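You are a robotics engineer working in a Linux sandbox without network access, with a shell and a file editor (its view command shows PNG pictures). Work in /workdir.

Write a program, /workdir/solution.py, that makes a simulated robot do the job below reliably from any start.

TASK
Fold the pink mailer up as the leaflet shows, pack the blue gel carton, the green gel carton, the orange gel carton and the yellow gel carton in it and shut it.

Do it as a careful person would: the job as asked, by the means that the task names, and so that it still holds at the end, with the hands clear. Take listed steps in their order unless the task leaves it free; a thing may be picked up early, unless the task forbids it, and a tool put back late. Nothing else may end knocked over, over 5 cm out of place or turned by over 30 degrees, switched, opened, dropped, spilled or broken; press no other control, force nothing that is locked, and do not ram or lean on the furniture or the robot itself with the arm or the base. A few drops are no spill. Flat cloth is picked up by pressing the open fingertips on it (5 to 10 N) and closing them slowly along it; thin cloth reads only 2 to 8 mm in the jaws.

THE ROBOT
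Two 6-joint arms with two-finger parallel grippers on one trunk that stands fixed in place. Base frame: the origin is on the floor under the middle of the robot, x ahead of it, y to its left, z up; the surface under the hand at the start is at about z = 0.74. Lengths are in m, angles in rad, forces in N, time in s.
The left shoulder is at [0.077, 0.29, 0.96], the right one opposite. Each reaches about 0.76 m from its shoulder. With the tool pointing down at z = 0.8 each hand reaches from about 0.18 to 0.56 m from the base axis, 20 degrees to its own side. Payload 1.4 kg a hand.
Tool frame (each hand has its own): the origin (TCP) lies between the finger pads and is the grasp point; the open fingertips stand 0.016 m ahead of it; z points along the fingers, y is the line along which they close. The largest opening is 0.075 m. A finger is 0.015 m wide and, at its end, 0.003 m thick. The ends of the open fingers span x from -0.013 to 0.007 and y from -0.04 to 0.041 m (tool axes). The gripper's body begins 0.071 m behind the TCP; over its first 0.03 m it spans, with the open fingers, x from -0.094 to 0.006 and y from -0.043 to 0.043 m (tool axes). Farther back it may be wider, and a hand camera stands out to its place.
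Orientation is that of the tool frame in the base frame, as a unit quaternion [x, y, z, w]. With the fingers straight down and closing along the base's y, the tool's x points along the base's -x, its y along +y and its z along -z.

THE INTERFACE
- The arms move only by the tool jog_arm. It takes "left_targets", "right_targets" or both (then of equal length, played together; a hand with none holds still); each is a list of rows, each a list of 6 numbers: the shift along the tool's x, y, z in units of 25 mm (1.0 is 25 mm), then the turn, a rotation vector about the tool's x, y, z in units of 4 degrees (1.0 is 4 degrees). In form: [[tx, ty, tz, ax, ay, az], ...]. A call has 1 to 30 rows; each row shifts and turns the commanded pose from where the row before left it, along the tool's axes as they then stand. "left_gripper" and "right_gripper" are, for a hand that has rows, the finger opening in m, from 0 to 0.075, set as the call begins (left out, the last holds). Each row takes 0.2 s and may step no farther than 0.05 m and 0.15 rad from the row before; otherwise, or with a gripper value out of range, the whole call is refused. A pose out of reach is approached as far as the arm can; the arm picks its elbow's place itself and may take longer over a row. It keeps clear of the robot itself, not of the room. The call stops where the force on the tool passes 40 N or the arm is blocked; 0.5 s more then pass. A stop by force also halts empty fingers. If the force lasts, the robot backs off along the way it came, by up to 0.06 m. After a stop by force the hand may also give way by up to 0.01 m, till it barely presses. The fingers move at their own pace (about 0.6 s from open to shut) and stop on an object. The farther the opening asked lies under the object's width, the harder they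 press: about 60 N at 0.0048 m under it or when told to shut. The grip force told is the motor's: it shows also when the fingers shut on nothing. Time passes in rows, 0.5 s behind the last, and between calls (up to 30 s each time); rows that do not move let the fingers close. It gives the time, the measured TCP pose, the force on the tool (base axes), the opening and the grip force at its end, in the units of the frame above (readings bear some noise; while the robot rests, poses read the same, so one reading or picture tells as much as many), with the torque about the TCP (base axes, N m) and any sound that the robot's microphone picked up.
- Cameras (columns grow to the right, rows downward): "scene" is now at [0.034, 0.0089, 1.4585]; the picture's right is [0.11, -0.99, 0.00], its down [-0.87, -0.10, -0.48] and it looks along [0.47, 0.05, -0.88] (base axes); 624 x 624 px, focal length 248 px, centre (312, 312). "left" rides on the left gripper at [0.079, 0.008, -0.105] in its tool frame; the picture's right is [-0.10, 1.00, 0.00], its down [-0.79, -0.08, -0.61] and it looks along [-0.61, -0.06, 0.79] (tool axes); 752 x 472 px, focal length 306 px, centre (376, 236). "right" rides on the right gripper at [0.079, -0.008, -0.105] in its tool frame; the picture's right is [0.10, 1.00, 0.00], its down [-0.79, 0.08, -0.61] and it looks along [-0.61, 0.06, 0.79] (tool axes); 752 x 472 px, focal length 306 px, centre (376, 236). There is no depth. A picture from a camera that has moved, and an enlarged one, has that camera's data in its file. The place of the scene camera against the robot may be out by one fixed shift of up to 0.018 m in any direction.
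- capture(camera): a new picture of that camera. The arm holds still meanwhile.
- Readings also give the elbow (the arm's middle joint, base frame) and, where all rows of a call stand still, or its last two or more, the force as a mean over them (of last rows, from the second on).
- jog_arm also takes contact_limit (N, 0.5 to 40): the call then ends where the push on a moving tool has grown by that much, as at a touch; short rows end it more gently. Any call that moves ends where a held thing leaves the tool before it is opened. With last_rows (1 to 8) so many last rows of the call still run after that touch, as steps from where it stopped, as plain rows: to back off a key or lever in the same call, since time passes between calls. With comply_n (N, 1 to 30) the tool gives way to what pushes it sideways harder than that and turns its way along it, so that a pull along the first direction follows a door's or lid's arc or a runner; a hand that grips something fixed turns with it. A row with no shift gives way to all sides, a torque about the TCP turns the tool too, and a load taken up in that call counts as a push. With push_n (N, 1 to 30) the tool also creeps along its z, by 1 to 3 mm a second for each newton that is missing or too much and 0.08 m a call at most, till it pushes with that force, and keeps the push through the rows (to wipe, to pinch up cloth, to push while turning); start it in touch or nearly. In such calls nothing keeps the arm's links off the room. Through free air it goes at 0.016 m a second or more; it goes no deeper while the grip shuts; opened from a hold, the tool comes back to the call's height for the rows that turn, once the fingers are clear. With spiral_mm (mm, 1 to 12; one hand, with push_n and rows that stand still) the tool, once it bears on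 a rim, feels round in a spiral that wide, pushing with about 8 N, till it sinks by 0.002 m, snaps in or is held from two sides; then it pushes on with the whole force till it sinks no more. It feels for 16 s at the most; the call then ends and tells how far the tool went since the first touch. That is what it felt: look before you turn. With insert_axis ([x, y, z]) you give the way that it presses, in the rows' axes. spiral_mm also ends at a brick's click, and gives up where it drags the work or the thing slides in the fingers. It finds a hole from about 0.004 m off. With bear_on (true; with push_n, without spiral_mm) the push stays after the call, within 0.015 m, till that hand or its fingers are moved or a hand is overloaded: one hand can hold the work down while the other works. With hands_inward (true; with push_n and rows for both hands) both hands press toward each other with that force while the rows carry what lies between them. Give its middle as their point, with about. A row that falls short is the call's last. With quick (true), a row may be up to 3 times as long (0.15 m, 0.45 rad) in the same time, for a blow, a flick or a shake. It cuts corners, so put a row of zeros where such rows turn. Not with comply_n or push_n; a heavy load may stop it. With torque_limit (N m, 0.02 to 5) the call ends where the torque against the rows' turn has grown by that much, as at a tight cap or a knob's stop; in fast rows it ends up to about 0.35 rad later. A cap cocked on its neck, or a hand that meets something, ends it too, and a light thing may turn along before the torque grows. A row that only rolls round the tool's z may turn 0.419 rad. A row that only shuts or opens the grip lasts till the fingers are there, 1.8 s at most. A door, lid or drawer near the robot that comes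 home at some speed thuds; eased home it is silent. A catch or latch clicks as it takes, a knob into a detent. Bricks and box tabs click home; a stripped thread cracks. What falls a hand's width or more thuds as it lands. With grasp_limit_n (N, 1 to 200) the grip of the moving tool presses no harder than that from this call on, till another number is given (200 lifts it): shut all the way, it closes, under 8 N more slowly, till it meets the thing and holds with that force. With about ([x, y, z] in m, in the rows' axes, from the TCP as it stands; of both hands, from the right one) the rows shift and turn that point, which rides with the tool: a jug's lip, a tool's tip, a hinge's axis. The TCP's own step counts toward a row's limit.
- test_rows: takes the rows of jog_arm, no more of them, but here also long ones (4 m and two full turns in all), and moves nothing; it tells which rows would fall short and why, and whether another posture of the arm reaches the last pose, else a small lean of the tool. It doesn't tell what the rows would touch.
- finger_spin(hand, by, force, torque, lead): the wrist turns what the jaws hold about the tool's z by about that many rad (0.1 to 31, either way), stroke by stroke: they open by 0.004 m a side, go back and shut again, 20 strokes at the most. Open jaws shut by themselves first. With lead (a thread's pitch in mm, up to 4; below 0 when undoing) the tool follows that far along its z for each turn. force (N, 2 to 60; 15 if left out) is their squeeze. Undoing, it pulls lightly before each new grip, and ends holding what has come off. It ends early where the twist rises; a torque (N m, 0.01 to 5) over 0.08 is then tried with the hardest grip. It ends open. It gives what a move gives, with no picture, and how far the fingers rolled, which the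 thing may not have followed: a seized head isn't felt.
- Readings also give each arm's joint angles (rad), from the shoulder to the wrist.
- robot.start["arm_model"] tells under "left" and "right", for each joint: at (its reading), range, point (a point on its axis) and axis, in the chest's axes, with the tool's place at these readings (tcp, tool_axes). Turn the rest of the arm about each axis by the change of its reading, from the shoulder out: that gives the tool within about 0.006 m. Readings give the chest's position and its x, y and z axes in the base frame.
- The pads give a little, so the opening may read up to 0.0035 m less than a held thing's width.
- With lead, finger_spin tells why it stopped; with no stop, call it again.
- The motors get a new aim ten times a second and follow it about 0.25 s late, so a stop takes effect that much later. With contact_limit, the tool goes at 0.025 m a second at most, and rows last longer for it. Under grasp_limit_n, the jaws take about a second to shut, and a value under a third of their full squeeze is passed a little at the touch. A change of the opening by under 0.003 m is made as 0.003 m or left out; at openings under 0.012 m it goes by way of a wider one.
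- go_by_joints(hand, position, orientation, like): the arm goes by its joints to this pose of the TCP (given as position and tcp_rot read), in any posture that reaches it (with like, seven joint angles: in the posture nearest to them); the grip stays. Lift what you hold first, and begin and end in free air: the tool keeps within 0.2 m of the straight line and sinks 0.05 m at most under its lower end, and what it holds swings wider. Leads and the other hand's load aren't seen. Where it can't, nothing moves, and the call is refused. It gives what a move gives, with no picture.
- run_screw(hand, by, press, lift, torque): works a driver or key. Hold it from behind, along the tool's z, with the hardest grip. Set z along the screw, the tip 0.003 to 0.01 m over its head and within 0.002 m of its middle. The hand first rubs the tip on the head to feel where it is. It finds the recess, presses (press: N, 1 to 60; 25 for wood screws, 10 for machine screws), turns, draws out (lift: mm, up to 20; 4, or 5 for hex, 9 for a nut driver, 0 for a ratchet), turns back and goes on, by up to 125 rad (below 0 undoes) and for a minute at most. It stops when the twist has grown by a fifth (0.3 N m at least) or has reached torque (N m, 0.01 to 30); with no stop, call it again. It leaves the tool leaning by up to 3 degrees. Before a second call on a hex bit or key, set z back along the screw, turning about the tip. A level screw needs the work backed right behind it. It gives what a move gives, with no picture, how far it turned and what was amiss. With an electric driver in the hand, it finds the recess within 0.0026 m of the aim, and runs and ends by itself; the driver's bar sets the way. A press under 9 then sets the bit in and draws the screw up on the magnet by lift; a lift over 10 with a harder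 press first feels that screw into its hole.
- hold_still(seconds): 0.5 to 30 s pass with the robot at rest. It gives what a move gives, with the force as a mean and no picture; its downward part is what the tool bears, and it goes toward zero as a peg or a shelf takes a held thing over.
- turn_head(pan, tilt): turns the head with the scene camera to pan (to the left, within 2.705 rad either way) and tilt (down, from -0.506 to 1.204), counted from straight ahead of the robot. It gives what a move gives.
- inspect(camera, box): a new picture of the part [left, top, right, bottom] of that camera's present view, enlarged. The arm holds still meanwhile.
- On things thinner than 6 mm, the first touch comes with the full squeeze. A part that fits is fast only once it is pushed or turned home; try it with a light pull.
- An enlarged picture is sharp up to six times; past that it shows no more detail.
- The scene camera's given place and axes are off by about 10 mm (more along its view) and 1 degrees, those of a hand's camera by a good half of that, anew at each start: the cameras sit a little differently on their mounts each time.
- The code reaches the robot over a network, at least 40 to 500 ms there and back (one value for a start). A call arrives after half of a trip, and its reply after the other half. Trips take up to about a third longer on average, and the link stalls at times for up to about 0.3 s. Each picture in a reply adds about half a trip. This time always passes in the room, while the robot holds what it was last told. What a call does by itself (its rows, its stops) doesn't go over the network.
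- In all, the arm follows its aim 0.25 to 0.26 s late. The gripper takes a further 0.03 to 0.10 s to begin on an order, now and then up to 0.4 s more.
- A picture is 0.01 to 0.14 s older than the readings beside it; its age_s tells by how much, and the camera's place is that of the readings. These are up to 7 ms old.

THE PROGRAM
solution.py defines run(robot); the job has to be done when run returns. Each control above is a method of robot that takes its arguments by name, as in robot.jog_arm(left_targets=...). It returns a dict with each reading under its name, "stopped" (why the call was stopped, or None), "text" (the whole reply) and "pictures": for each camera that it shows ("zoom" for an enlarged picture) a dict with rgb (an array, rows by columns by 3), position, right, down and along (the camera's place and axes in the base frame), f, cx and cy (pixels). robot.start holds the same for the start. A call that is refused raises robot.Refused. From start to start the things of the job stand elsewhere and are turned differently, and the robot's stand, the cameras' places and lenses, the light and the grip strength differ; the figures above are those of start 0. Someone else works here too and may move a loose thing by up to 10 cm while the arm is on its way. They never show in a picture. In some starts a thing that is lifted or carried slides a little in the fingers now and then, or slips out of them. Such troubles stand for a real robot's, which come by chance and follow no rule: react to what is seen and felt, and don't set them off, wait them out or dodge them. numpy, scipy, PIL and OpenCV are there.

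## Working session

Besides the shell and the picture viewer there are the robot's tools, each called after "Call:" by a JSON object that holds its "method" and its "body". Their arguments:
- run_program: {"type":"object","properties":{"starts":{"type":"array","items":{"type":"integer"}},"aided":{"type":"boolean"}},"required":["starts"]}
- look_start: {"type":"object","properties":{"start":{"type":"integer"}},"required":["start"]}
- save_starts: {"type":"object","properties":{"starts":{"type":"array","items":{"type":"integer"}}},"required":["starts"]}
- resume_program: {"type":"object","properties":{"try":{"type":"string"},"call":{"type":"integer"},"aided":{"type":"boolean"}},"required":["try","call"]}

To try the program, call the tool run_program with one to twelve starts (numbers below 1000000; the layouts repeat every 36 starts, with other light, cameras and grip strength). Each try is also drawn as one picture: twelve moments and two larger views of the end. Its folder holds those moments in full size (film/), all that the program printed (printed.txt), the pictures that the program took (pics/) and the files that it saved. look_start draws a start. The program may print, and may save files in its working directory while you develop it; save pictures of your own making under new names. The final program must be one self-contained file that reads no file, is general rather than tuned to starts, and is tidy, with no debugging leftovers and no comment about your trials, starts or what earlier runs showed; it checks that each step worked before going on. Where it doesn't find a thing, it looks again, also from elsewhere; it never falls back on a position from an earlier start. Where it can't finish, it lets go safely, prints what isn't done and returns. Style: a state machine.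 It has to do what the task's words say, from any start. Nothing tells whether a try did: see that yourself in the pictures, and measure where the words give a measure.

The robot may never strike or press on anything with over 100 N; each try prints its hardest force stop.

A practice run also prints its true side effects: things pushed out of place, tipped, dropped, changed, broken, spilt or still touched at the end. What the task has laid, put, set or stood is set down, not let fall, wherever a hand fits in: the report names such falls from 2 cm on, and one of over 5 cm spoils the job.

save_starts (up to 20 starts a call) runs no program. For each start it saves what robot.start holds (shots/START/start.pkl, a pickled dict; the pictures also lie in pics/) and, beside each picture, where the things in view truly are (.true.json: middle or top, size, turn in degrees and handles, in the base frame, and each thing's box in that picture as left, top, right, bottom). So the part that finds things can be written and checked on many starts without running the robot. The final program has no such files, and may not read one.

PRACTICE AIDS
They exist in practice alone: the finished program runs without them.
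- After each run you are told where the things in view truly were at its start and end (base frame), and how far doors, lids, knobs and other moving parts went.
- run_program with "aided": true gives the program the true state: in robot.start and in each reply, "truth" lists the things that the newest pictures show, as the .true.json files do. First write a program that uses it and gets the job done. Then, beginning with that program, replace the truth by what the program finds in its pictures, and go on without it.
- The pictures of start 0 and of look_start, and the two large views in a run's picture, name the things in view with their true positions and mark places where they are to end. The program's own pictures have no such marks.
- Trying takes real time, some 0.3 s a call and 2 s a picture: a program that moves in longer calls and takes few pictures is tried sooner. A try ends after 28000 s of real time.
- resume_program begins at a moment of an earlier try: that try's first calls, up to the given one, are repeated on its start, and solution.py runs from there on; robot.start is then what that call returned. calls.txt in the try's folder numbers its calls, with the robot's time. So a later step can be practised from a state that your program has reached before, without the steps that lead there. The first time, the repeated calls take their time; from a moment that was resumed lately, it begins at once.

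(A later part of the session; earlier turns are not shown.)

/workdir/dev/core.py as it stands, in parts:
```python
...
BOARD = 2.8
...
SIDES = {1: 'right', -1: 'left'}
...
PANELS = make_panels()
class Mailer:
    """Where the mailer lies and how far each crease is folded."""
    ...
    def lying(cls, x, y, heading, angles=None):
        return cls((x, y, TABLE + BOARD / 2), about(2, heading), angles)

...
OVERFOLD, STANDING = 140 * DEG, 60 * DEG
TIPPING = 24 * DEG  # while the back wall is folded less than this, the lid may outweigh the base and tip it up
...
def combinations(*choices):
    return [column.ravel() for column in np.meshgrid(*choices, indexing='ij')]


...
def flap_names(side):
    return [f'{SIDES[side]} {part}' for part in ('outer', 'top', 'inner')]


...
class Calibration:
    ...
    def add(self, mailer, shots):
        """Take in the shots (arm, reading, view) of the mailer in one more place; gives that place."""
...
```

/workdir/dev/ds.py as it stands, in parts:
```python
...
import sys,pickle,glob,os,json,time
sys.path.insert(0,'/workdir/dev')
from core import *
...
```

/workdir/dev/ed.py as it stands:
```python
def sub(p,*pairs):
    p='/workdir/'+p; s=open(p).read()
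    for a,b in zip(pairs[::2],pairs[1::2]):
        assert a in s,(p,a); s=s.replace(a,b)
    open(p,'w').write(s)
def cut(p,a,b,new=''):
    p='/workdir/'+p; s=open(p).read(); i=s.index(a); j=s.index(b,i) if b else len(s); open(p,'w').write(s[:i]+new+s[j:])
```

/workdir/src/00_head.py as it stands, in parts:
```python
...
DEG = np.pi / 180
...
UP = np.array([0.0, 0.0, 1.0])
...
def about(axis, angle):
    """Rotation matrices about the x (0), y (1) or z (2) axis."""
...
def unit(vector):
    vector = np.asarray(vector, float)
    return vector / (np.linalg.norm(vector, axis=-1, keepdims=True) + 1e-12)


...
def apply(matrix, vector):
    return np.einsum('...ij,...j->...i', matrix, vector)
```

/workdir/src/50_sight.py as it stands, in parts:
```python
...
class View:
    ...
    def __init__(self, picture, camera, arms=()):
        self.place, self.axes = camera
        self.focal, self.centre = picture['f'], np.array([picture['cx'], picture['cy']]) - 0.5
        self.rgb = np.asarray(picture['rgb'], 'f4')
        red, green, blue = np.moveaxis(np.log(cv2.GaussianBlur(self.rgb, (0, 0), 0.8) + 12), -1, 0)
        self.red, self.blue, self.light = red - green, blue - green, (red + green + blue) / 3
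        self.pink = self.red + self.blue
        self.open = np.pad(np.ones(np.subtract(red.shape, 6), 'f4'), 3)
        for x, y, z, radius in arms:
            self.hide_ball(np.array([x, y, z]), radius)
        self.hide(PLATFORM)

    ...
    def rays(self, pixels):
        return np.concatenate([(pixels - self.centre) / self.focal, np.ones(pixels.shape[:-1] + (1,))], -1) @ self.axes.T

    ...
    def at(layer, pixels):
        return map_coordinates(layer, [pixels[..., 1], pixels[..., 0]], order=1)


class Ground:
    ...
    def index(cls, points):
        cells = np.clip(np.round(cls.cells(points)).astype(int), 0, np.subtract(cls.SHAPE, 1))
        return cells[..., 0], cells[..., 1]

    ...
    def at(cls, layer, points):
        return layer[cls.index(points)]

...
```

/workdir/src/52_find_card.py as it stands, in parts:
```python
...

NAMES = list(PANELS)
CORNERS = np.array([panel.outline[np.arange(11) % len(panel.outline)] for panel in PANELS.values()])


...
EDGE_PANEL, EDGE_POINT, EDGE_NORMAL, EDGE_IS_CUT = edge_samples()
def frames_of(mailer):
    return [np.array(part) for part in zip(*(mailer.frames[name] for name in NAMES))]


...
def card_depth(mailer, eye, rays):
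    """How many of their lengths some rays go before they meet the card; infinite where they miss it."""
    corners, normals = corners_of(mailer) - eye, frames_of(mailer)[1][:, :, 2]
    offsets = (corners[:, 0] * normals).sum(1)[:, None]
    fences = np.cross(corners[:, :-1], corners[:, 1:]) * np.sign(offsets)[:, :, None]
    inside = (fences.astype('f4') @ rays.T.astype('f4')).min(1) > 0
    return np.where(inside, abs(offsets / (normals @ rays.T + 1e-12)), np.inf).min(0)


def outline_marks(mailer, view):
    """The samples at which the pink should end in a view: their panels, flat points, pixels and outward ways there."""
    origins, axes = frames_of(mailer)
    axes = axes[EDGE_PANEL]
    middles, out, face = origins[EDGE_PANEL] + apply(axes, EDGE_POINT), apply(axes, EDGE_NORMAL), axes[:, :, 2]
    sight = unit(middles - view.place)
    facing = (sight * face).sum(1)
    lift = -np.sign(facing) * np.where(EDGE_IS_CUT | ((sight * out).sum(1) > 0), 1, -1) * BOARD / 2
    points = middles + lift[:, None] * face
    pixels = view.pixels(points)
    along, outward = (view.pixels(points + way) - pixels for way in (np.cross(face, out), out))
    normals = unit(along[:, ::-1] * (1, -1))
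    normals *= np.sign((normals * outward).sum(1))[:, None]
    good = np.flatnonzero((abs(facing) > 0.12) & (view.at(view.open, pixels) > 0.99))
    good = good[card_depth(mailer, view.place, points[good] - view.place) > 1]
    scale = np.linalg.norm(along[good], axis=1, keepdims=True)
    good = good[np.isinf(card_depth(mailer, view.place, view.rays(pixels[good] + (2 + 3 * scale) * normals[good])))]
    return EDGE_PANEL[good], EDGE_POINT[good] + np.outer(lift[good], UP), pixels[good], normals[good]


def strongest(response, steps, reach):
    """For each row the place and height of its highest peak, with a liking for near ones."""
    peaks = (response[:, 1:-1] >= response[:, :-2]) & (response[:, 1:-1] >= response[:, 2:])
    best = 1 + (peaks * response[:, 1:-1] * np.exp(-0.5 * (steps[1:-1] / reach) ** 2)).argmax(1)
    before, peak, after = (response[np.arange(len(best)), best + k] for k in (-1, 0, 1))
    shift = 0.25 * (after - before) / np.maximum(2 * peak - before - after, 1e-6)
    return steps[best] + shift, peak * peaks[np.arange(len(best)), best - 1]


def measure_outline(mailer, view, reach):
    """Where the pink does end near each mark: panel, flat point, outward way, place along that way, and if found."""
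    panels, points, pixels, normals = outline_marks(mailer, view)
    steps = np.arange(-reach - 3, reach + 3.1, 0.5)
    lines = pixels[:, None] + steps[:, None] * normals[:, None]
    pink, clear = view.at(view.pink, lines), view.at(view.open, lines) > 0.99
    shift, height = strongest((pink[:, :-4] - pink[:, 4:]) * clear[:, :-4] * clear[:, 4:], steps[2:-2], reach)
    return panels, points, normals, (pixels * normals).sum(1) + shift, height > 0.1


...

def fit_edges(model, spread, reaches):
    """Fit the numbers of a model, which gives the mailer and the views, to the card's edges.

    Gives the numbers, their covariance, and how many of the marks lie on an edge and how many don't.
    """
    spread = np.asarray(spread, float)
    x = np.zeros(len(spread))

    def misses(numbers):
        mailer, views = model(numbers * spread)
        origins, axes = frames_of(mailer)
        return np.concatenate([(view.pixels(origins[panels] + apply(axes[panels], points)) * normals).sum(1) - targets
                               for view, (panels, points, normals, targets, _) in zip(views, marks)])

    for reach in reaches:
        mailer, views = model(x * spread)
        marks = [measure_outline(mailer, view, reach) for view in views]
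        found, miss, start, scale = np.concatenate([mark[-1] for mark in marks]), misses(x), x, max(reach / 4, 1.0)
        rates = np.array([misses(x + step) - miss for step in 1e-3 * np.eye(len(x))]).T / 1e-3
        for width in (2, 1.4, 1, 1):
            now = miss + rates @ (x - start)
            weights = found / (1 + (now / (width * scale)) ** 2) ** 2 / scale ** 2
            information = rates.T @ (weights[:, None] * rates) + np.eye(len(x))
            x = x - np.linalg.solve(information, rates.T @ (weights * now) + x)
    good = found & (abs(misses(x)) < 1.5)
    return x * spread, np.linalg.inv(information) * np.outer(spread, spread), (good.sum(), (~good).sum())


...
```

View /workdir/pics/a.png

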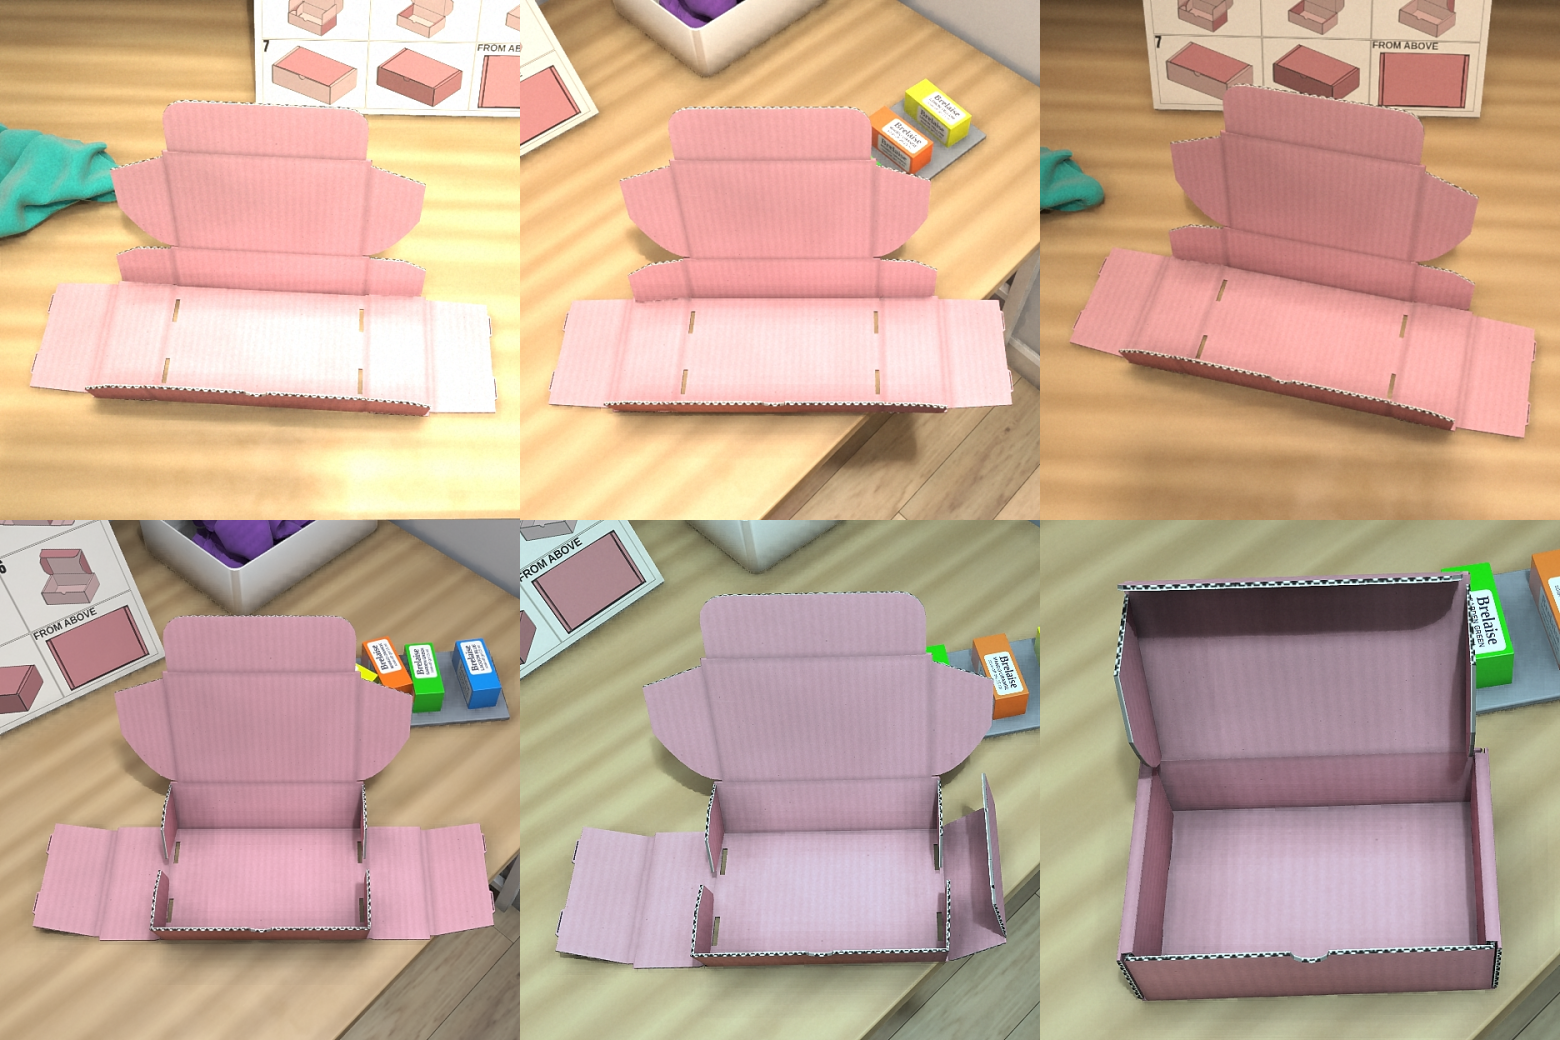

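```bash
cd /workdir && export OMP_NUM_THREADS=1 && python3 - <<'E'
import sys; sys.path.insert(0,'/workdir/dev')
from ed import *
sub('src/50_sight.py',"""        self.pink = self.red + self.blue
""","""        self.pink = self.red + self.blue
        self.rough = cv2.GaussianBlur(abs(np.log(self.rgb[..., 1] + 12) - cv2.medianBlur(green, 5)), (0, 0), 1.0)
""","""        return map_coordinates(layer, [pixels[..., 1], pixels[..., 0]], order=1)
""","""        if not pixels.size:
            return np.zeros(pixels.shape[:-1], 'f4')
        return cv2.remap(layer, np.array(pixels, 'f4', ndmin=3, order='C'), None, cv2.INTER_LINEAR).reshape(pixels.shape[:-1])
""")
cut('src/52_find_card.py',"def outline_marks(mailer, view):","def strongest(",'''def edge_marks(mailer, view, folded, samples=slice(None)):
    """The samples at which an edge should show in a view: their panels, flat points, pixels, outward ways there and kinds.

    On the outline the pink ends. A folded mailer also has rims, where the cut face shows, and steps from pink to pink.
    """
    panels, flat, normals, cut = (part[samples] for part in (EDGE_PANEL, EDGE_POINT, EDGE_NORMAL, EDGE_IS_CUT))
    origins, axes = (part[panels] for part in frames_of(mailer))
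    middles, out, face = origins + apply(axes, flat), apply(axes, normals), axes[:, :, 2]
    sight = unit(middles - view.place)
    facing, leaving = (sight * face).sum(1), (sight * out).sum(1)
    rim = folded & cut & (leaving < -0.55)
    lift = -np.sign(facing) * np.where(cut | (leaving > 0), 1, -1) * ~rim * BOARD / 2
    points = middles + lift[:, None] * face
    pixels, along, outward = view.pixels(np.array([points, points + cross(face, out), points + out]))
    along, outward = along - pixels, outward - pixels
    normals = unit(along[:, ::-1] * (1, -1))
    normals *= np.where((normals * outward).sum(1) < 0, -1, 1)[:, None]
    beside = view.rays(pixels + (2 + 3 * np.linalg.norm(along, axis=1, keepdims=True)) * normals)
    own, beyond = card_depth(mailer, view.place, np.vstack([points - view.place, beside])).reshape(2, -1)
    kinds = np.where(rim, RIM, np.where(np.isinf(beyond), OUTLINE, STEP))
    step = folded & cut & (beyond > (points - view.place) @ view.axes[:, 2] + 12)
    good = (rim | (abs(facing) > 0.12) & ((kinds == OUTLINE) | step)) & (own > 1) & (view.at(view.open, pixels) > 0.99)
    return panels[good], (flat + np.outer(lift, UP))[good], pixels[good], normals[good], kinds[good]


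def edge_strengths(view, pixels, normals, kinds, reach):
    """Steps across some marks, and how plainly their kind of edge shows at each; it counts as found from 1 on."""
    steps = np.arange(-reach - 4, reach + 4.1, 0.5)
    lines = pixels[:, None] + steps[:, None] * normals[:, None]
    pink, red, light, rough, clear = (view.at(layer, lines) for layer in (view.pink, view.red, view.light, view.rough, view.open))
    fall = pink[:, 4:-8] - pink[:, 8:-4]
    band = np.minimum(red[:, :-12], red[:, 12:]) - red[:, 6:-6] + rough[:, 6:-6] - np.maximum(rough[:, :-12], rough[:, 12:])
    change = abs(fall) + abs(light[:, 4:-8] - light[:, 8:-4])
    strengths = np.choose(kinds[:, None], [fall / 0.1, band / 0.06, change / 0.1])
    return steps[6:-6], strengths * (np.minimum(clear[:, 4:-8], clear[:, 8:-4]) > 0.99)


''')
cut('src/52_find_card.py',"def measure_outline(","def fit_edges(",'''def measure_edges(mailer, view, reach, folded=False):
    """Where the edge does lie near each mark: panel, flat point, outward way, place along that way, and if found."""
    panels, points, pixels, normals, kinds = edge_marks(mailer, view, folded)
    steps, strengths = edge_strengths(view, pixels, normals, kinds, reach)
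    shift, height = strongest(strengths, steps, reach)
    return panels, points, normals, (pixels * normals).sum(1) + shift, height > 1


def agreement(mailer, view, reach=5):
    """How many marks of the outline have an edge nearby, and how many don't."""
    found = measure_edges(mailer, view, reach)[-1]
    return found.sum(), (~found).sum()


''')
sub('src/52_find_card.py',"def fit_edges(model, spread, reaches):","def fit_edges(model, spread, reaches, folded=False):","measure_outline(mailer, view, reach) for","measure_edges(mailer, view, reach, folded) for",
"NAMES = list(PANELS)\n","NAMES = list(PANELS)\nOUTLINE, RIM, STEP = range(3)\n","fences = np.cross(","fences = cross(")
open('/workdir/src/53_follow.py','w').write('''# ---------------------------------------------------------------- following the folds in pictures
# The narrow top of a side wall is hard to see, so the angle of an inner wall stands for both of its creases here.

JOINTS = [name for name in NAMES[1:] if not name.endswith('top')]
JOINT_RANGES = {'front': (0, 104, 3), 'back': (0, 104, 1.2), 'lid': (-40, 104, 1.6), 'tuck': (-12, 112, 3.5), 'ear': (-18, 112, 3.5),
                'wing': (-18, 112, 3.5), 'outer': (0, 96, 2), 'inner': (0, 186, 3.5)}
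MOST_GAIN, MOST_LOSS = np.array([1.0, 1.0, 0.5]), np.array([1.0, 0.8, 0.15])


def joints_of(angles):
    return np.array([angles[name] + name.endswith('inner') * angles[PANELS[name].parent] for name in JOINTS])


def angles_of(joints):
    angles = dict(zip(JOINTS, joints))
    for side in SIDES:
        _, top, inner = flap_names(side)
        angles[top] = np.interp(angles[inner], np.array([29, 60, 116, 180]) * DEG, [0, 45, 53, 81]) * DEG
        angles[inner] -= angles[top]
    return angles


class Guess:
    """What a picture may show: the mailer's pose and joints, with its base flat on the table or tipped up by the lid."""

    def __init__(self, view, pose, before, expected, fixed, tipped):
        self.view, self.before, self.expected, self.tipped = view, joints_of(before), joints_of(expected), tipped
        self.free = [k for k, name in enumerate(JOINTS) if name not in fixed]
        self.changing = [k for k in self.free if abs(self.before[k] - self.expected[k]) > DEG]
        self.x = np.r_[pose, self.expected]

    def mailer(self, x):
        mailer = Mailer.lying(*x[:3], angles_of(x[3:]))
        if not self.tipped:
            return mailer
        axes = mailer.axes @ about(0, -mailer.angles['back'])
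        return Mailer(mailer.place + (mailer.axes - axes) @ PANELS['back'].hinge, axes, mailer.angles)

    def evidence(self, x):
        """The panel of each mark, and how much it speaks for some numbers."""
        panels, _, pixels, normals, kinds = edge_marks(self.mailer(x), self.view, True, slice(None, None, 2))
        steps, strengths = edge_strengths(self.view, pixels, normals, kinds, 2)
        gains = (np.minimum(strengths, 2) * np.exp(-(steps / 4) ** 2)).max(1) - 1
        return panels, gains * np.where(gains > 0, MOST_GAIN[kinds], MOST_LOSS[kinds])

    def score(self, x):
        unlikely = np.minimum(((x[3:] - self.expected) / (7 * DEG)) ** 2, 1 + ((x[3:] - self.before) / (7 * DEG)) ** 2)
        return self.evidence(x)[1].sum() - np.minimum(unlikely, np.where(np.isin(range(len(JOINTS)), self.changing), 3, 7)).sum()

    def doubt(self, joints=None):
        """The share of the marks that lack their edge, on all panels or on those of some joints."""
        panels, gains = self.evidence(self.x)
        gains = gains if joints is None else gains[np.isin(panels, [NAMES.index(JOINTS[k]) for k in joints])]
        return (gains < -0.2).sum() / (len(gains) + 1) if len(gains) or joints is not None else 1.0

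    def refine(self, joints, spread, reaches):
        """Fit the pose and some joints to the nearest edges, unless that makes things worse."""
        basis = np.eye(len(self.x))[[0, 1, 2] + [3 + k for k in joints]]
        spreads = [10, 10, 3 * DEG] + [spread * DEG] * len(joints)
        fitted = self.x + fit_edges(lambda x: (self.mailer(self.x + x @ basis), [self.view]), spreads, reaches, True)[0] @ basis
        if self.score(fitted) > self.score(self.x) - 4:
            self.x = fitted

    def search(self, joints, coarseness=1):
        """Try all angles of some joints."""
        ranges = [JOINT_RANGES[JOINTS[k].split()[-1]] for k in joints]
        grid = np.transpose(combinations(*[np.arange(low, high, step * coarseness) * DEG for low, high, step in ranges]))
        tries = np.tile(self.x, (len(grid) + 1, 1))
        tries[1:, np.add(joints, 3)] = grid
        self.x = max(tries, key=self.score)

    def improve(self):
        self.refine([], 0, (24, 16, 10, 6, 4))
        self.refine(self.changing, 8, (10, 7, 5, 3))
        for k in self.changing:
            self.search([k])
        self.refine(self.free, 3, (5, 3))
        for child in self.changing:
            parent = PANELS[JOINTS[child]].parent.replace('top', 'outer')
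            pair = [k for k in self.free if JOINTS[k] == parent] + [child]
            if len(pair) == 2 and self.doubt(pair) > 0.3:
                self.search(pair, 1.7)
                self.refine(pair, 4, (5, 3))
        for k in self.free:
            if self.doubt([k]) > 0.25:
                self.search([k])
        self.refine(self.free, 3, (4, 3, 2))
        return self


def read_mailer(view, pose, before, expected, fixed):
    """The mailer that a view shows near some pose, with its base set flat, and the share of its edges that are missing."""
    guesses = [Guess(view, pose, before, expected, fixed, False).improve()]
    if guesses[0].doubt() > 0.2 and min(before['back'], expected['back']) < STANDING and max(before['back'], expected['back']) > 0:
        guesses.append(Guess(view, pose, before, {**expected, 'back': TIPPING / 2}, fixed, True).improve())
    best = max(guesses, key=lambda guess: guess.score(guess.x))
    return Mailer.lying(*best.x[:3], angles_of(best.x[3:] * (abs(best.x[3:]) > 2 * DEG))), best.doubt()
''')
E
cat src/00_head.py | sed -n 14,65p; grep -n "map_coordinates\|measure_outline\|outline_marks" src/*.py
```

```text
from scipy.spatial.transform import Rotation

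DEG = np.pi / 180
TABLE = 740.0
UP = np.array([0.0, 0.0, 1.0])


class Trouble(Exception):
    """A step could not be planned or did not work."""


class Impasse(Trouble):
    """There is no use in trying again."""


def turn(vector):
    """Rotation matrices of rotation vectors."""
    vector = np.asarray(vector, float)
    return Rotation.from_rotvec(vector.reshape(-1, 3)).as_matrix().reshape(vector.shape + (3,))


def turn_vector(matrix):
    """Rotation vectors of rotation matrices."""
    return Rotation.from_matrix(matrix.reshape(-1, 3, 3)).as_rotvec().reshape(matrix.shape[:-1])


def about(axis, angle):
    """Rotation matrices about the x (0), y (1) or z (2) axis."""
    angle = np.asarray(angle, float)
    i, j = (axis + 1) % 3, (axis + 2) % 3
    matrix = np.zeros(angle.shape + (3, 3))
    matrix[..., axis, axis] = 1
    matrix[..., i, i] = matrix[..., j, j] = np.cos(angle)
    matrix[..., j, i] = np.sin(angle)
    matrix[..., i, j] = -np.sin(angle)
    return matrix


def unit(vector):
    vector = np.asarray(vector, float)
    return vector / (np.linalg.norm(vector, axis=-1, keepdims=True) + 1e-12)


def tool_axes(z, x):
    """Tool orientation with the fingers along z and the x axis as near to x as can be."""
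    z, x = unit(z), np.asarray(x, float)
    x = unit(x - z * (x * z).sum(-1, keepdims=True))
    return np.stack([x, np.cross(z, x), np.broadcast_to(z, x.shape)], -1)


def apply(matrix, vector):
    return np.einsum('...ij,...j->...i', matrix, vector)
src/00_head.py:12:from scipy.ndimage import gaussian_filter1d, map_coordinates, minimum_filter1d
```

```bash
cd /workdir && wc -l src/*.py exp/lab.py && cat src/00_head.py && cat src/50_sight.py
```

```text
    65 src/00_head.py
    68 src/10_kin.py
    97 src/20_card.py
   202 src/30_world.py
   145 src/35_tracks.py
   508 src/37_moves.py
    96 src/38_steps.py
   192 src/40_motion.py
   102 src/50_sight.py
   170 src/52_find_card.py
    97 src/53_follow.py
   165 src/54_find_things.py
   120 src/56_eyes.py
   227 src/58_planner.py
   329 src/60_hands.py
   331 src/70_job.py
   120 exp/lab.py
  3034 total
"""Fold the pink mailer, pack the four gel cartons and shut it.

Lengths are in mm and angles in rad, unless a name or comment says otherwise.
"""
import contextlib
import copy
import re
from collections import Counter, namedtuple

import cv2
import numpy as np
from scipy.ndimage import gaussian_filter1d, map_coordinates, minimum_filter1d
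from scipy.optimize import least_squares
from scipy.spatial.transform import Rotation

DEG = np.pi / 180
TABLE = 740.0
UP = np.array([0.0, 0.0, 1.0])


class Trouble(Exception):
    """A step could not be planned or did not work."""


class Impasse(Trouble):
    """There is no use in trying again."""


def turn(vector):
    """Rotation matrices of rotation vectors."""
    vector = np.asarray(vector, float)
    return Rotation.from_rotvec(vector.reshape(-1, 3)).as_matrix().reshape(vector.shape + (3,))


def turn_vector(matrix):
    """Rotation vectors of rotation matrices."""
    return Rotation.from_matrix(matrix.reshape(-1, 3, 3)).as_rotvec().reshape(matrix.shape[:-1])


def about(axis, angle):
    """Rotation matrices about the x (0), y (1) or z (2) axis."""
    angle = np.asarray(angle, float)
    i, j = (axis + 1) % 3, (axis + 2) % 3
    matrix = np.zeros(angle.shape + (3, 3))
    matrix[..., axis, axis] = 1
    matrix[..., i, i] = matrix[..., j, j] = np.cos(angle)
    matrix[..., j, i] = np.sin(angle)
    matrix[..., i, j] = -np.sin(angle)
    return matrix


def unit(vector):
    vector = np.asarray(vector, float)
    return vector / (np.linalg.norm(vector, axis=-1, keepdims=True) + 1e-12)


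def tool_axes(z, x):
    """Tool orientation with the fingers along z and the x axis as near to x as can be."""
    z, x = unit(z), np.asarray(x, float)
    x = unit(x - z * (x * z).sum(-1, keepdims=True))
    return np.stack([x, np.cross(z, x), np.broadcast_to(z, x.shape)], -1)


def apply(matrix, vector):
    return np.einsum('...ij,...j->...i', matrix, vector)
# ---------------------------------------------------------------- pictures

PLATFORM = np.array([(x, y, z) for x in (-110, 30, 175) for y in range(-440, 441, 20) for z in (TABLE + 60, 900)], float)


def camera_of(picture):
    """The place and axes of a picture's camera as the robot tells them."""
    axes = np.array([picture['right'], picture['down'], picture['along']], float).T
    return 1000 * np.array(picture['position'], float), Rotation.from_matrix(axes).as_matrix()


class View:
    """A picture, its camera's place and axes, and the part of it that the arms hide."""

    def __init__(self, picture, camera, arms=()):
        self.place, self.axes = camera
        self.focal, self.centre = picture['f'], np.array([picture['cx'], picture['cy']]) - 0.5
        self.rgb = np.asarray(picture['rgb'], 'f4')
        red, green, blue = np.moveaxis(np.log(cv2.GaussianBlur(self.rgb, (0, 0), 0.8) + 12), -1, 0)
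        self.red, self.blue, self.light = red - green, blue - green, (red + green + blue) / 3
        self.pink = self.red + self.blue
        self.rough = cv2.GaussianBlur(abs(np.log(self.rgb[..., 1] + 12) - cv2.medianBlur(green, 5)), (0, 0), 1.0)
        self.open = np.pad(np.ones(np.subtract(red.shape, 6), 'f4'), 3)
        for x, y, z, radius in arms:
            self.hide_ball(np.array([x, y, z]), radius)
        self.hide(PLATFORM)

    def hide(self, corners):
        """Rule out the part of the picture that a convex body covers."""
        corners = corners[(corners - self.place) @ self.axes[:, 2] > 8]
        if len(corners) > 2:
            cv2.fillConvexPoly(self.open, cv2.convexHull(self.pixels(corners).astype('i4')), 0)

    def hide_ball(self, middle, radius):
        distance = np.linalg.norm(middle - self.place)
        if distance > 1.2 * radius:
            around = np.linspace(0, 2 * np.pi, 16)
            ring = np.c_[np.cos(around), np.sin(around), 0 * around] @ tool_axes(middle - self.place, (0.1, 1, 0.2)).T
            self.hide(middle + ring * radius / np.sqrt(1 - (radius / distance) ** 2))

    def seen_from(self, place, axes):
        view = copy.copy(self)
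        view.place, view.axes = place, axes
        return view

    def pixels(self, points):
        local = (points - self.place) @ self.axes
        return self.centre + self.focal * local[..., :2] / np.maximum(local[..., 2:], 1e-3)

    def rays(self, pixels):
        return np.concatenate([(pixels - self.centre) / self.focal, np.ones(pixels.shape[:-1] + (1,))], -1) @ self.axes.T

    def on_level(self, points, height=TABLE):
        """The points at some height that lie behind or before some points."""
        rays = points - self.place
        return self.place + rays * (height - self.place[2]) / np.minimum(rays[..., 2:], -1e-6)

    def from_above(self, *layers):
        """Some layers of the picture, laid out on the cells of the ground."""
        pixels = self.pixels(Ground.POINTS)
        return [self.at(layer, pixels) for layer in layers]

    @staticmethod
    def at(layer, pixels):
        if not pixels.size:
            return np.zeros(pixels.shape[:-1], 'f4')
        return cv2.remap(layer, np.array(pixels, 'f4', ndmin=3, order='C'), None, cv2.INTER_LINEAR).reshape(pixels.shape[:-1])


class Ground:
    """A grid of cells over the table."""

    CELL, CORNER, SHAPE = 4.0, np.array([0.0, -900.0]), (275, 450)
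    POINTS = np.dstack([CORNER + CELL * np.moveaxis(np.indices(SHAPE), 0, -1), np.full(SHAPE, TABLE)])

    @classmethod
    def cells(cls, points):
        return (points[..., :2] - cls.CORNER) / cls.CELL

    @classmethod
    def index(cls, points):
        cells = np.clip(np.round(cls.cells(points)).astype(int), 0, np.subtract(cls.SHAPE, 1))
        return cells[..., 0], cells[..., 1]

    @classmethod
    def at(cls, layer, points):
        return layer[cls.index(points)]

    @classmethod
    def fill(cls, polygons):
        """The cells under some convex polygons."""
        mask = np.zeros(cls.SHAPE, 'u1')
        for polygon in polygons:
            corners = np.round(8 * cls.cells(polygon)[:, ::-1]).astype('i4')
            cv2.fillConvexPoly(mask, cv2.convexHull(corners), 1, shift=3)
        return mask


def grown(mask, cells):
    """A mask grown by some cells, or shrunk where their number is negative."""
    disc = cv2.getStructuringElement(cv2.MORPH_ELLIPSE, (2 * abs(cells) + 1,) * 2)
    return (cv2.dilate if cells > 0 else cv2.erode)(mask.astype('u1'), disc) > 0
```

```bash
cd /workdir && cat src/52_find_card.py && cat src/53_follow.py
```

```text
# ---------------------------------------------------------------- finding the mailer in pictures

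NAMES = list(PANELS)
OUTLINE, RIM, STEP = range(3)
CORNERS = np.array([panel.outline[np.arange(11) % len(panel.outline)] for panel in PANELS.values()])


def edge_samples():
    """Points round each panel, off the thumb notch and the tabs: panel, point, outward way, and whether it is cut there."""
    flat, samples = Mailer(np.zeros(3), np.eye(3)), []
    for index, (name, panel) in enumerate(PANELS.items()):
        for a, b, normal in zip(panel.outline, np.roll(panel.outline, -1, 0), panel.normals):
            count = int(np.linalg.norm(b - a) / 5)
            for point in a + np.outer((np.arange(count) + 0.5) / max(count, 1), b - a):
                u, v = abs(point[:2])
                if not (name == 'front' and u < 14 and v > 100 or u > 238 and 20 < v < 51):
                    samples.append((index, point, normal))
    panels, points, normals = map(np.array, zip(*samples))
    return panels, points, normals, np.min([flat.distance(name, points + normals) for name in PANELS], axis=0) > 0.1 - BOARD / 2


EDGE_PANEL, EDGE_POINT, EDGE_NORMAL, EDGE_IS_CUT = edge_samples()


def frames_of(mailer):
    return [np.array(part) for part in zip(*(mailer.frames[name] for name in NAMES))]


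def corners_of(mailer):
    origins, axes = frames_of(mailer)
    return origins[:, None] + CORNERS @ np.swapaxes(axes, 1, 2)


def card_depth(mailer, eye, rays):
    """How many of their lengths some rays go before they meet the card; infinite where they miss it."""
    corners, normals = corners_of(mailer) - eye, frames_of(mailer)[1][:, :, 2]
    offsets = (corners[:, 0] * normals).sum(1)[:, None]
    fences = cross(corners[:, :-1], corners[:, 1:]) * np.sign(offsets)[:, :, None]
    inside = (fences.astype('f4') @ rays.T.astype('f4')).min(1) > 0
    return np.where(inside, abs(offsets / (normals @ rays.T + 1e-12)), np.inf).min(0)


def edge_marks(mailer, view, folded, samples=slice(None)):
    """The samples at which an edge should show in a view: their panels, flat points, pixels, outward ways there and kinds.

    On the outline the pink ends. A folded mailer also has rims, where the cut face shows, and steps from pink to pink.
    """
    panels, flat, normals, cut = (part[samples] for part in (EDGE_PANEL, EDGE_POINT, EDGE_NORMAL, EDGE_IS_CUT))
    origins, axes = (part[panels] for part in frames_of(mailer))
    middles, out, face = origins + apply(axes, flat), apply(axes, normals), axes[:, :, 2]
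    sight = unit(middles - view.place)
    facing, leaving = (sight * face).sum(1), (sight * out).sum(1)
    rim = folded & cut & (leaving < -0.55)
    lift = -np.sign(facing) * np.where(cut | (leaving > 0), 1, -1) * ~rim * BOARD / 2
    points = middles + lift[:, None] * face
    pixels, along, outward = view.pixels(np.array([points, points + cross(face, out), points + out]))
    along, outward = along - pixels, outward - pixels
    normals = unit(along[:, ::-1] * (1, -1))
    normals *= np.where((normals * outward).sum(1) < 0, -1, 1)[:, None]
    beside = view.rays(pixels + (2 + 3 * np.linalg.norm(along, axis=1, keepdims=True)) * normals)
    own, beyond = card_depth(mailer, view.place, np.vstack([points - view.place, beside])).reshape(2, -1)
    kinds = np.where(rim, RIM, np.where(np.isinf(beyond), OUTLINE, STEP))
    step = folded & cut & (beyond > (points - view.place) @ view.axes[:, 2] + 12)
    good = (rim | (abs(facing) > 0.12) & ((kinds == OUTLINE) | step)) & (own > 1) & (view.at(view.open, pixels) > 0.99)
    return panels[good], (flat + np.outer(lift, UP))[good], pixels[good], normals[good], kinds[good]


def edge_strengths(view, pixels, normals, kinds, reach):
    """Steps across some marks, and how plainly their kind of edge shows at each; it counts as found from 1 on."""
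    steps = np.arange(-reach - 4, reach + 4.1, 0.5)
    lines = pixels[:, None] + steps[:, None] * normals[:, None]
    pink, red, light, rough, clear = (view.at(layer, lines) for layer in (view.pink, view.red, view.light, view.rough, view.open))
    fall = pink[:, 4:-8] - pink[:, 8:-4]
    band = np.minimum(red[:, :-12], red[:, 12:]) - red[:, 6:-6] + rough[:, 6:-6] - np.maximum(rough[:, :-12], rough[:, 12:])
    change = abs(fall) + abs(light[:, 4:-8] - light[:, 8:-4])
    strengths = np.choose(kinds[:, None], [fall / 0.1, band / 0.06, change / 0.1])
    return steps[6:-6], strengths * (np.minimum(clear[:, 4:-8], clear[:, 8:-4]) > 0.99)


def strongest(response, steps, reach):
    """For each row the place and height of its highest peak, with a liking for near ones."""
    peaks = (response[:, 1:-1] >= response[:, :-2]) & (response[:, 1:-1] >= response[:, 2:])
    best = 1 + (peaks * response[:, 1:-1] * np.exp(-0.5 * (steps[1:-1] / reach) ** 2)).argmax(1)
    before, peak, after = (response[np.arange(len(best)), best + k] for k in (-1, 0, 1))
    shift = 0.25 * (after - before) / np.maximum(2 * peak - before - after, 1e-6)
    return steps[best] + shift, peak * peaks[np.arange(len(best)), best - 1]


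def measure_edges(mailer, view, reach, folded=False):
    """Where the edge does lie near each mark: panel, flat point, outward way, place along that way, and if found."""
    panels, points, pixels, normals, kinds = edge_marks(mailer, view, folded)
    steps, strengths = edge_strengths(view, pixels, normals, kinds, reach)
    shift, height = strongest(strengths, steps, reach)
    return panels, points, normals, (pixels * normals).sum(1) + shift, height > 1


def agreement(mailer, view, reach=5):
    """How many marks of the outline have an edge nearby, and how many don't."""
    found = measure_edges(mailer, view, reach)[-1]
    return found.sum(), (~found).sum()


def fit_edges(model, spread, reaches, folded=False):
    """Fit the numbers of a model, which gives the mailer and the views, to the card's edges.

    Gives the numbers, their covariance, and how many of the marks lie on an edge and how many don't.
    """
    spread = np.asarray(spread, float)
    x = np.zeros(len(spread))

    def misses(numbers):
        mailer, views = model(numbers * spread)
        origins, axes = frames_of(mailer)
        return np.concatenate([(view.pixels(origins[panels] + apply(axes[panels], points)) * normals).sum(1) - targets
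                               for view, (panels, points, normals, targets, _) in zip(views, marks)])

    for reach in reaches:
        mailer, views = model(x * spread)
        marks = [measure_edges(mailer, view, reach, folded) for view in views]
        found, miss, start, scale = np.concatenate([mark[-1] for mark in marks]), misses(x), x, max(reach / 4, 1.0)
        rates = np.array([misses(x + step) - miss for step in 1e-3 * np.eye(len(x))]).T / 1e-3
        for width in (2, 1.4, 1, 1):
            now = miss + rates @ (x - start)
            weights = found / (1 + (now / (width * scale)) ** 2) ** 2 / scale ** 2
            information = rates.T @ (weights[:, None] * rates) + np.eye(len(x))
            x = x - np.linalg.solve(information, rates.T @ (weights * now) + x)
    good = found & (abs(misses(x)) < 1.5)
    return x * spread, np.linalg.inv(information) * np.outer(spread, spread), (good.sum(), (~good).sum())


def pivot_of(place, axes):
    """The point about which a camera is taken to be turned; for a hand's camera it lies near the fingertips."""
    return place + 130 * axes[..., 2]


def shifted(mailer, x):
    return Mailer.lying(*(mailer.place[:2] + x[:2]), mailer.heading + x[2], mailer.angles)


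def fit_camera(mailer, view, spread, reaches, loose=1e-3):
    """The mailer and the view with its camera put where the outline shows it to be, and how well that is known."""
    pivot = pivot_of(view.place, view.axes)

    def model(x):
        rotation = turn(x[3:6])
        return shifted(mailer, x[6:]), [view.seen_from(pivot + x[:3] + rotation @ (view.place - pivot), rotation @ view.axes)]

    x, covariance, counts = fit_edges(model, np.r_[np.repeat(spread, 3), loose * np.array([50, 50, 0.1])], reaches)
    return model(x)[0], model(x)[1][0], covariance[:6, :6], counts


def search_mailer(view, mailer, turns):
    """The mailer shifted, and turned by one of some angles, so that its shape covers the pink of a wide view best."""
    pink, blue, light, clear = view.from_above(view.pink, view.blue, view.light, view.open)
    wood = (clear > 0.99) & (blue < np.percentile(blue[clear > 0.99], 12))
    least = np.median(pink[wood]) + np.interp(light, [5.25, 5.5], [0.3, 0.13])
    evidence = np.pad(np.clip((pink - least) / 0.08, -1, 1) * clear, 60).astype('f4')
    best = -np.inf, mailer
    for angle in turns:
        tried = Mailer.lying(*mailer.place[:2], mailer.heading + angle, mailer.angles)
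        shadow = view.on_level(corners_of(tried))
        away = np.r_[Ground.POINTS[137, 225, :2] - (shadow.min((0, 1)) + shadow.max((0, 1)))[:2] / 2, 0]
        shape = Ground.fill(shadow + away)[57:218, 145:306]
        scores = cv2.matchTemplate(evidence, (2.0 * shape - grown(shape, 8)).astype('f4'), cv2.TM_CCORR)
        cell = np.unravel_index(scores.argmax(), scores.shape)
        if scores[cell] / shape.sum() > best[0]:
            shift = away[:2] + Ground.CELL * (np.array(cell) + 20 - (137, 225))
            share = 1 - (corners_of(tried)[..., 2].mean() - TABLE) / (view.place[2] - TABLE)
            best = scores[cell] / shape.sum(), Mailer.lying(*(tried.place[:2] + share * shift), tried.heading, tried.angles)
    return best[1]
# ---------------------------------------------------------------- following the folds in pictures
# The narrow top of a side wall is hard to see, so the angle of an inner wall stands for both of its creases here.

JOINTS = [name for name in NAMES[1:] if not name.endswith('top')]
JOINT_RANGES = {'front': (0, 104, 3), 'back': (0, 104, 1.2), 'lid': (-40, 104, 1.6), 'tuck': (-12, 112, 3.5), 'ear': (-18, 112, 3.5),
                'wing': (-18, 112, 3.5), 'outer': (0, 96, 2), 'inner': (0, 186, 3.5)}
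MOST_GAIN, MOST_LOSS = np.array([1.0, 1.0, 0.5]), np.array([1.0, 0.8, 0.15])


def joints_of(angles):
    return np.array([angles[name] + name.endswith('inner') * angles[PANELS[name].parent] for name in JOINTS])


def angles_of(joints):
    angles = dict(zip(JOINTS, joints))
    for side in SIDES:
        _, top, inner = flap_names(side)
        angles[top] = np.interp(angles[inner], np.array([29, 60, 116, 180]) * DEG, [0, 45, 53, 81]) * DEG
        angles[inner] -= angles[top]
    return angles


class Guess:
    """What a picture may show: the mailer's pose and joints, with its base flat on the table or tipped up by the lid."""

    def __init__(self, view, pose, before, expected, fixed, tipped):
        self.view, self.before, self.expected, self.tipped = view, joints_of(before), joints_of(expected), tipped
        self.free = [k for k, name in enumerate(JOINTS) if name not in fixed]
        self.changing = [k for k in self.free if abs(self.before[k] - self.expected[k]) > DEG]
        self.x = np.r_[pose, self.expected]

    def mailer(self, x):
        mailer = Mailer.lying(*x[:3], angles_of(x[3:]))
        if not self.tipped:
            return mailer
        axes = mailer.axes @ about(0, -mailer.angles['back'])
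        return Mailer(mailer.place + (mailer.axes - axes) @ PANELS['back'].hinge, axes, mailer.angles)

    def evidence(self, x):
        """The panel of each mark, and how much it speaks for some numbers."""
        panels, _, pixels, normals, kinds = edge_marks(self.mailer(x), self.view, True, slice(None, None, 2))
        steps, strengths = edge_strengths(self.view, pixels, normals, kinds, 2)
        gains = (np.minimum(strengths, 2) * np.exp(-(steps / 4) ** 2)).max(1) - 1
        return panels, gains * np.where(gains > 0, MOST_GAIN[kinds], MOST_LOSS[kinds])

    def score(self, x):
        unlikely = np.minimum(((x[3:] - self.expected) / (7 * DEG)) ** 2, 1 + ((x[3:] - self.before) / (7 * DEG)) ** 2)
        return self.evidence(x)[1].sum() - np.minimum(unlikely, np.where(np.isin(range(len(JOINTS)), self.changing), 3, 7)).sum()

    def doubt(self, joints=None):
        """The share of the marks that lack their edge, on all panels or on those of some joints."""
        panels, gains = self.evidence(self.x)
        gains = gains if joints is None else gains[np.isin(panels, [NAMES.index(JOINTS[k]) for k in joints])]
        return (gains < -0.2).sum() / (len(gains) + 1) if len(gains) or joints is not None else 1.0

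    def refine(self, joints, spread, reaches):
        """Fit the pose and some joints to the nearest edges, unless that makes things worse."""
        basis = np.eye(len(self.x))[[0, 1, 2] + [3 + k for k in joints]]
        spreads = [10, 10, 3 * DEG] + [spread * DEG] * len(joints)
        fitted = self.x + fit_edges(lambda x: (self.mailer(self.x + x @ basis), [self.view]), spreads, reaches, True)[0] @ basis
        if self.score(fitted) > self.score(self.x) - 4:
            self.x = fitted

    def search(self, joints, coarseness=1):
        """Try all angles of some joints."""
        ranges = [JOINT_RANGES[JOINTS[k].split()[-1]] for k in joints]
        grid = np.transpose(combinations(*[np.arange(low, high, step * coarseness) * DEG for low, high, step in ranges]))
        tries = np.tile(self.x, (len(grid) + 1, 1))
        tries[1:, np.add(joints, 3)] = grid
        self.x = max(tries, key=self.score)

    def improve(self):
        self.refine([], 0, (24, 16, 10, 6, 4))
        self.refine(self.changing, 8, (10, 7, 5, 3))
        for k in self.changing:
            self.search([k])
        self.refine(self.free, 3, (5, 3))
        for child in self.changing:
            parent = PANELS[JOINTS[child]].parent.replace('top', 'outer')
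            pair = [k for k in self.free if JOINTS[k] == parent] + [child]
            if len(pair) == 2 and self.doubt(pair) > 0.3:
                self.search(pair, 1.7)
                self.refine(pair, 4, (5, 3))
        for k in self.free:
            if self.doubt([k]) > 0.25:
                self.search([k])
        self.refine(self.free, 3, (4, 3, 2))
        return self


def read_mailer(view, pose, before, expected, fixed):
    """The mailer that a view shows near some pose, with its base set flat, and the share of its edges that are missing."""
    guesses = [Guess(view, pose, before, expected, fixed, False).improve()]
    if guesses[0].doubt() > 0.2 and min(before['back'], expected['back']) < STANDING and max(before['back'], expected['back']) > 0:
        guesses.append(Guess(view, pose, before, {**expected, 'back': TIPPING / 2}, fixed, True).improve())
    best = max(guesses, key=lambda guess: guess.score(guess.x))
    return Mailer.lying(*best.x[:3], angles_of(best.x[3:] * (abs(best.x[3:]) > 2 * DEG))), best.doubt()
```

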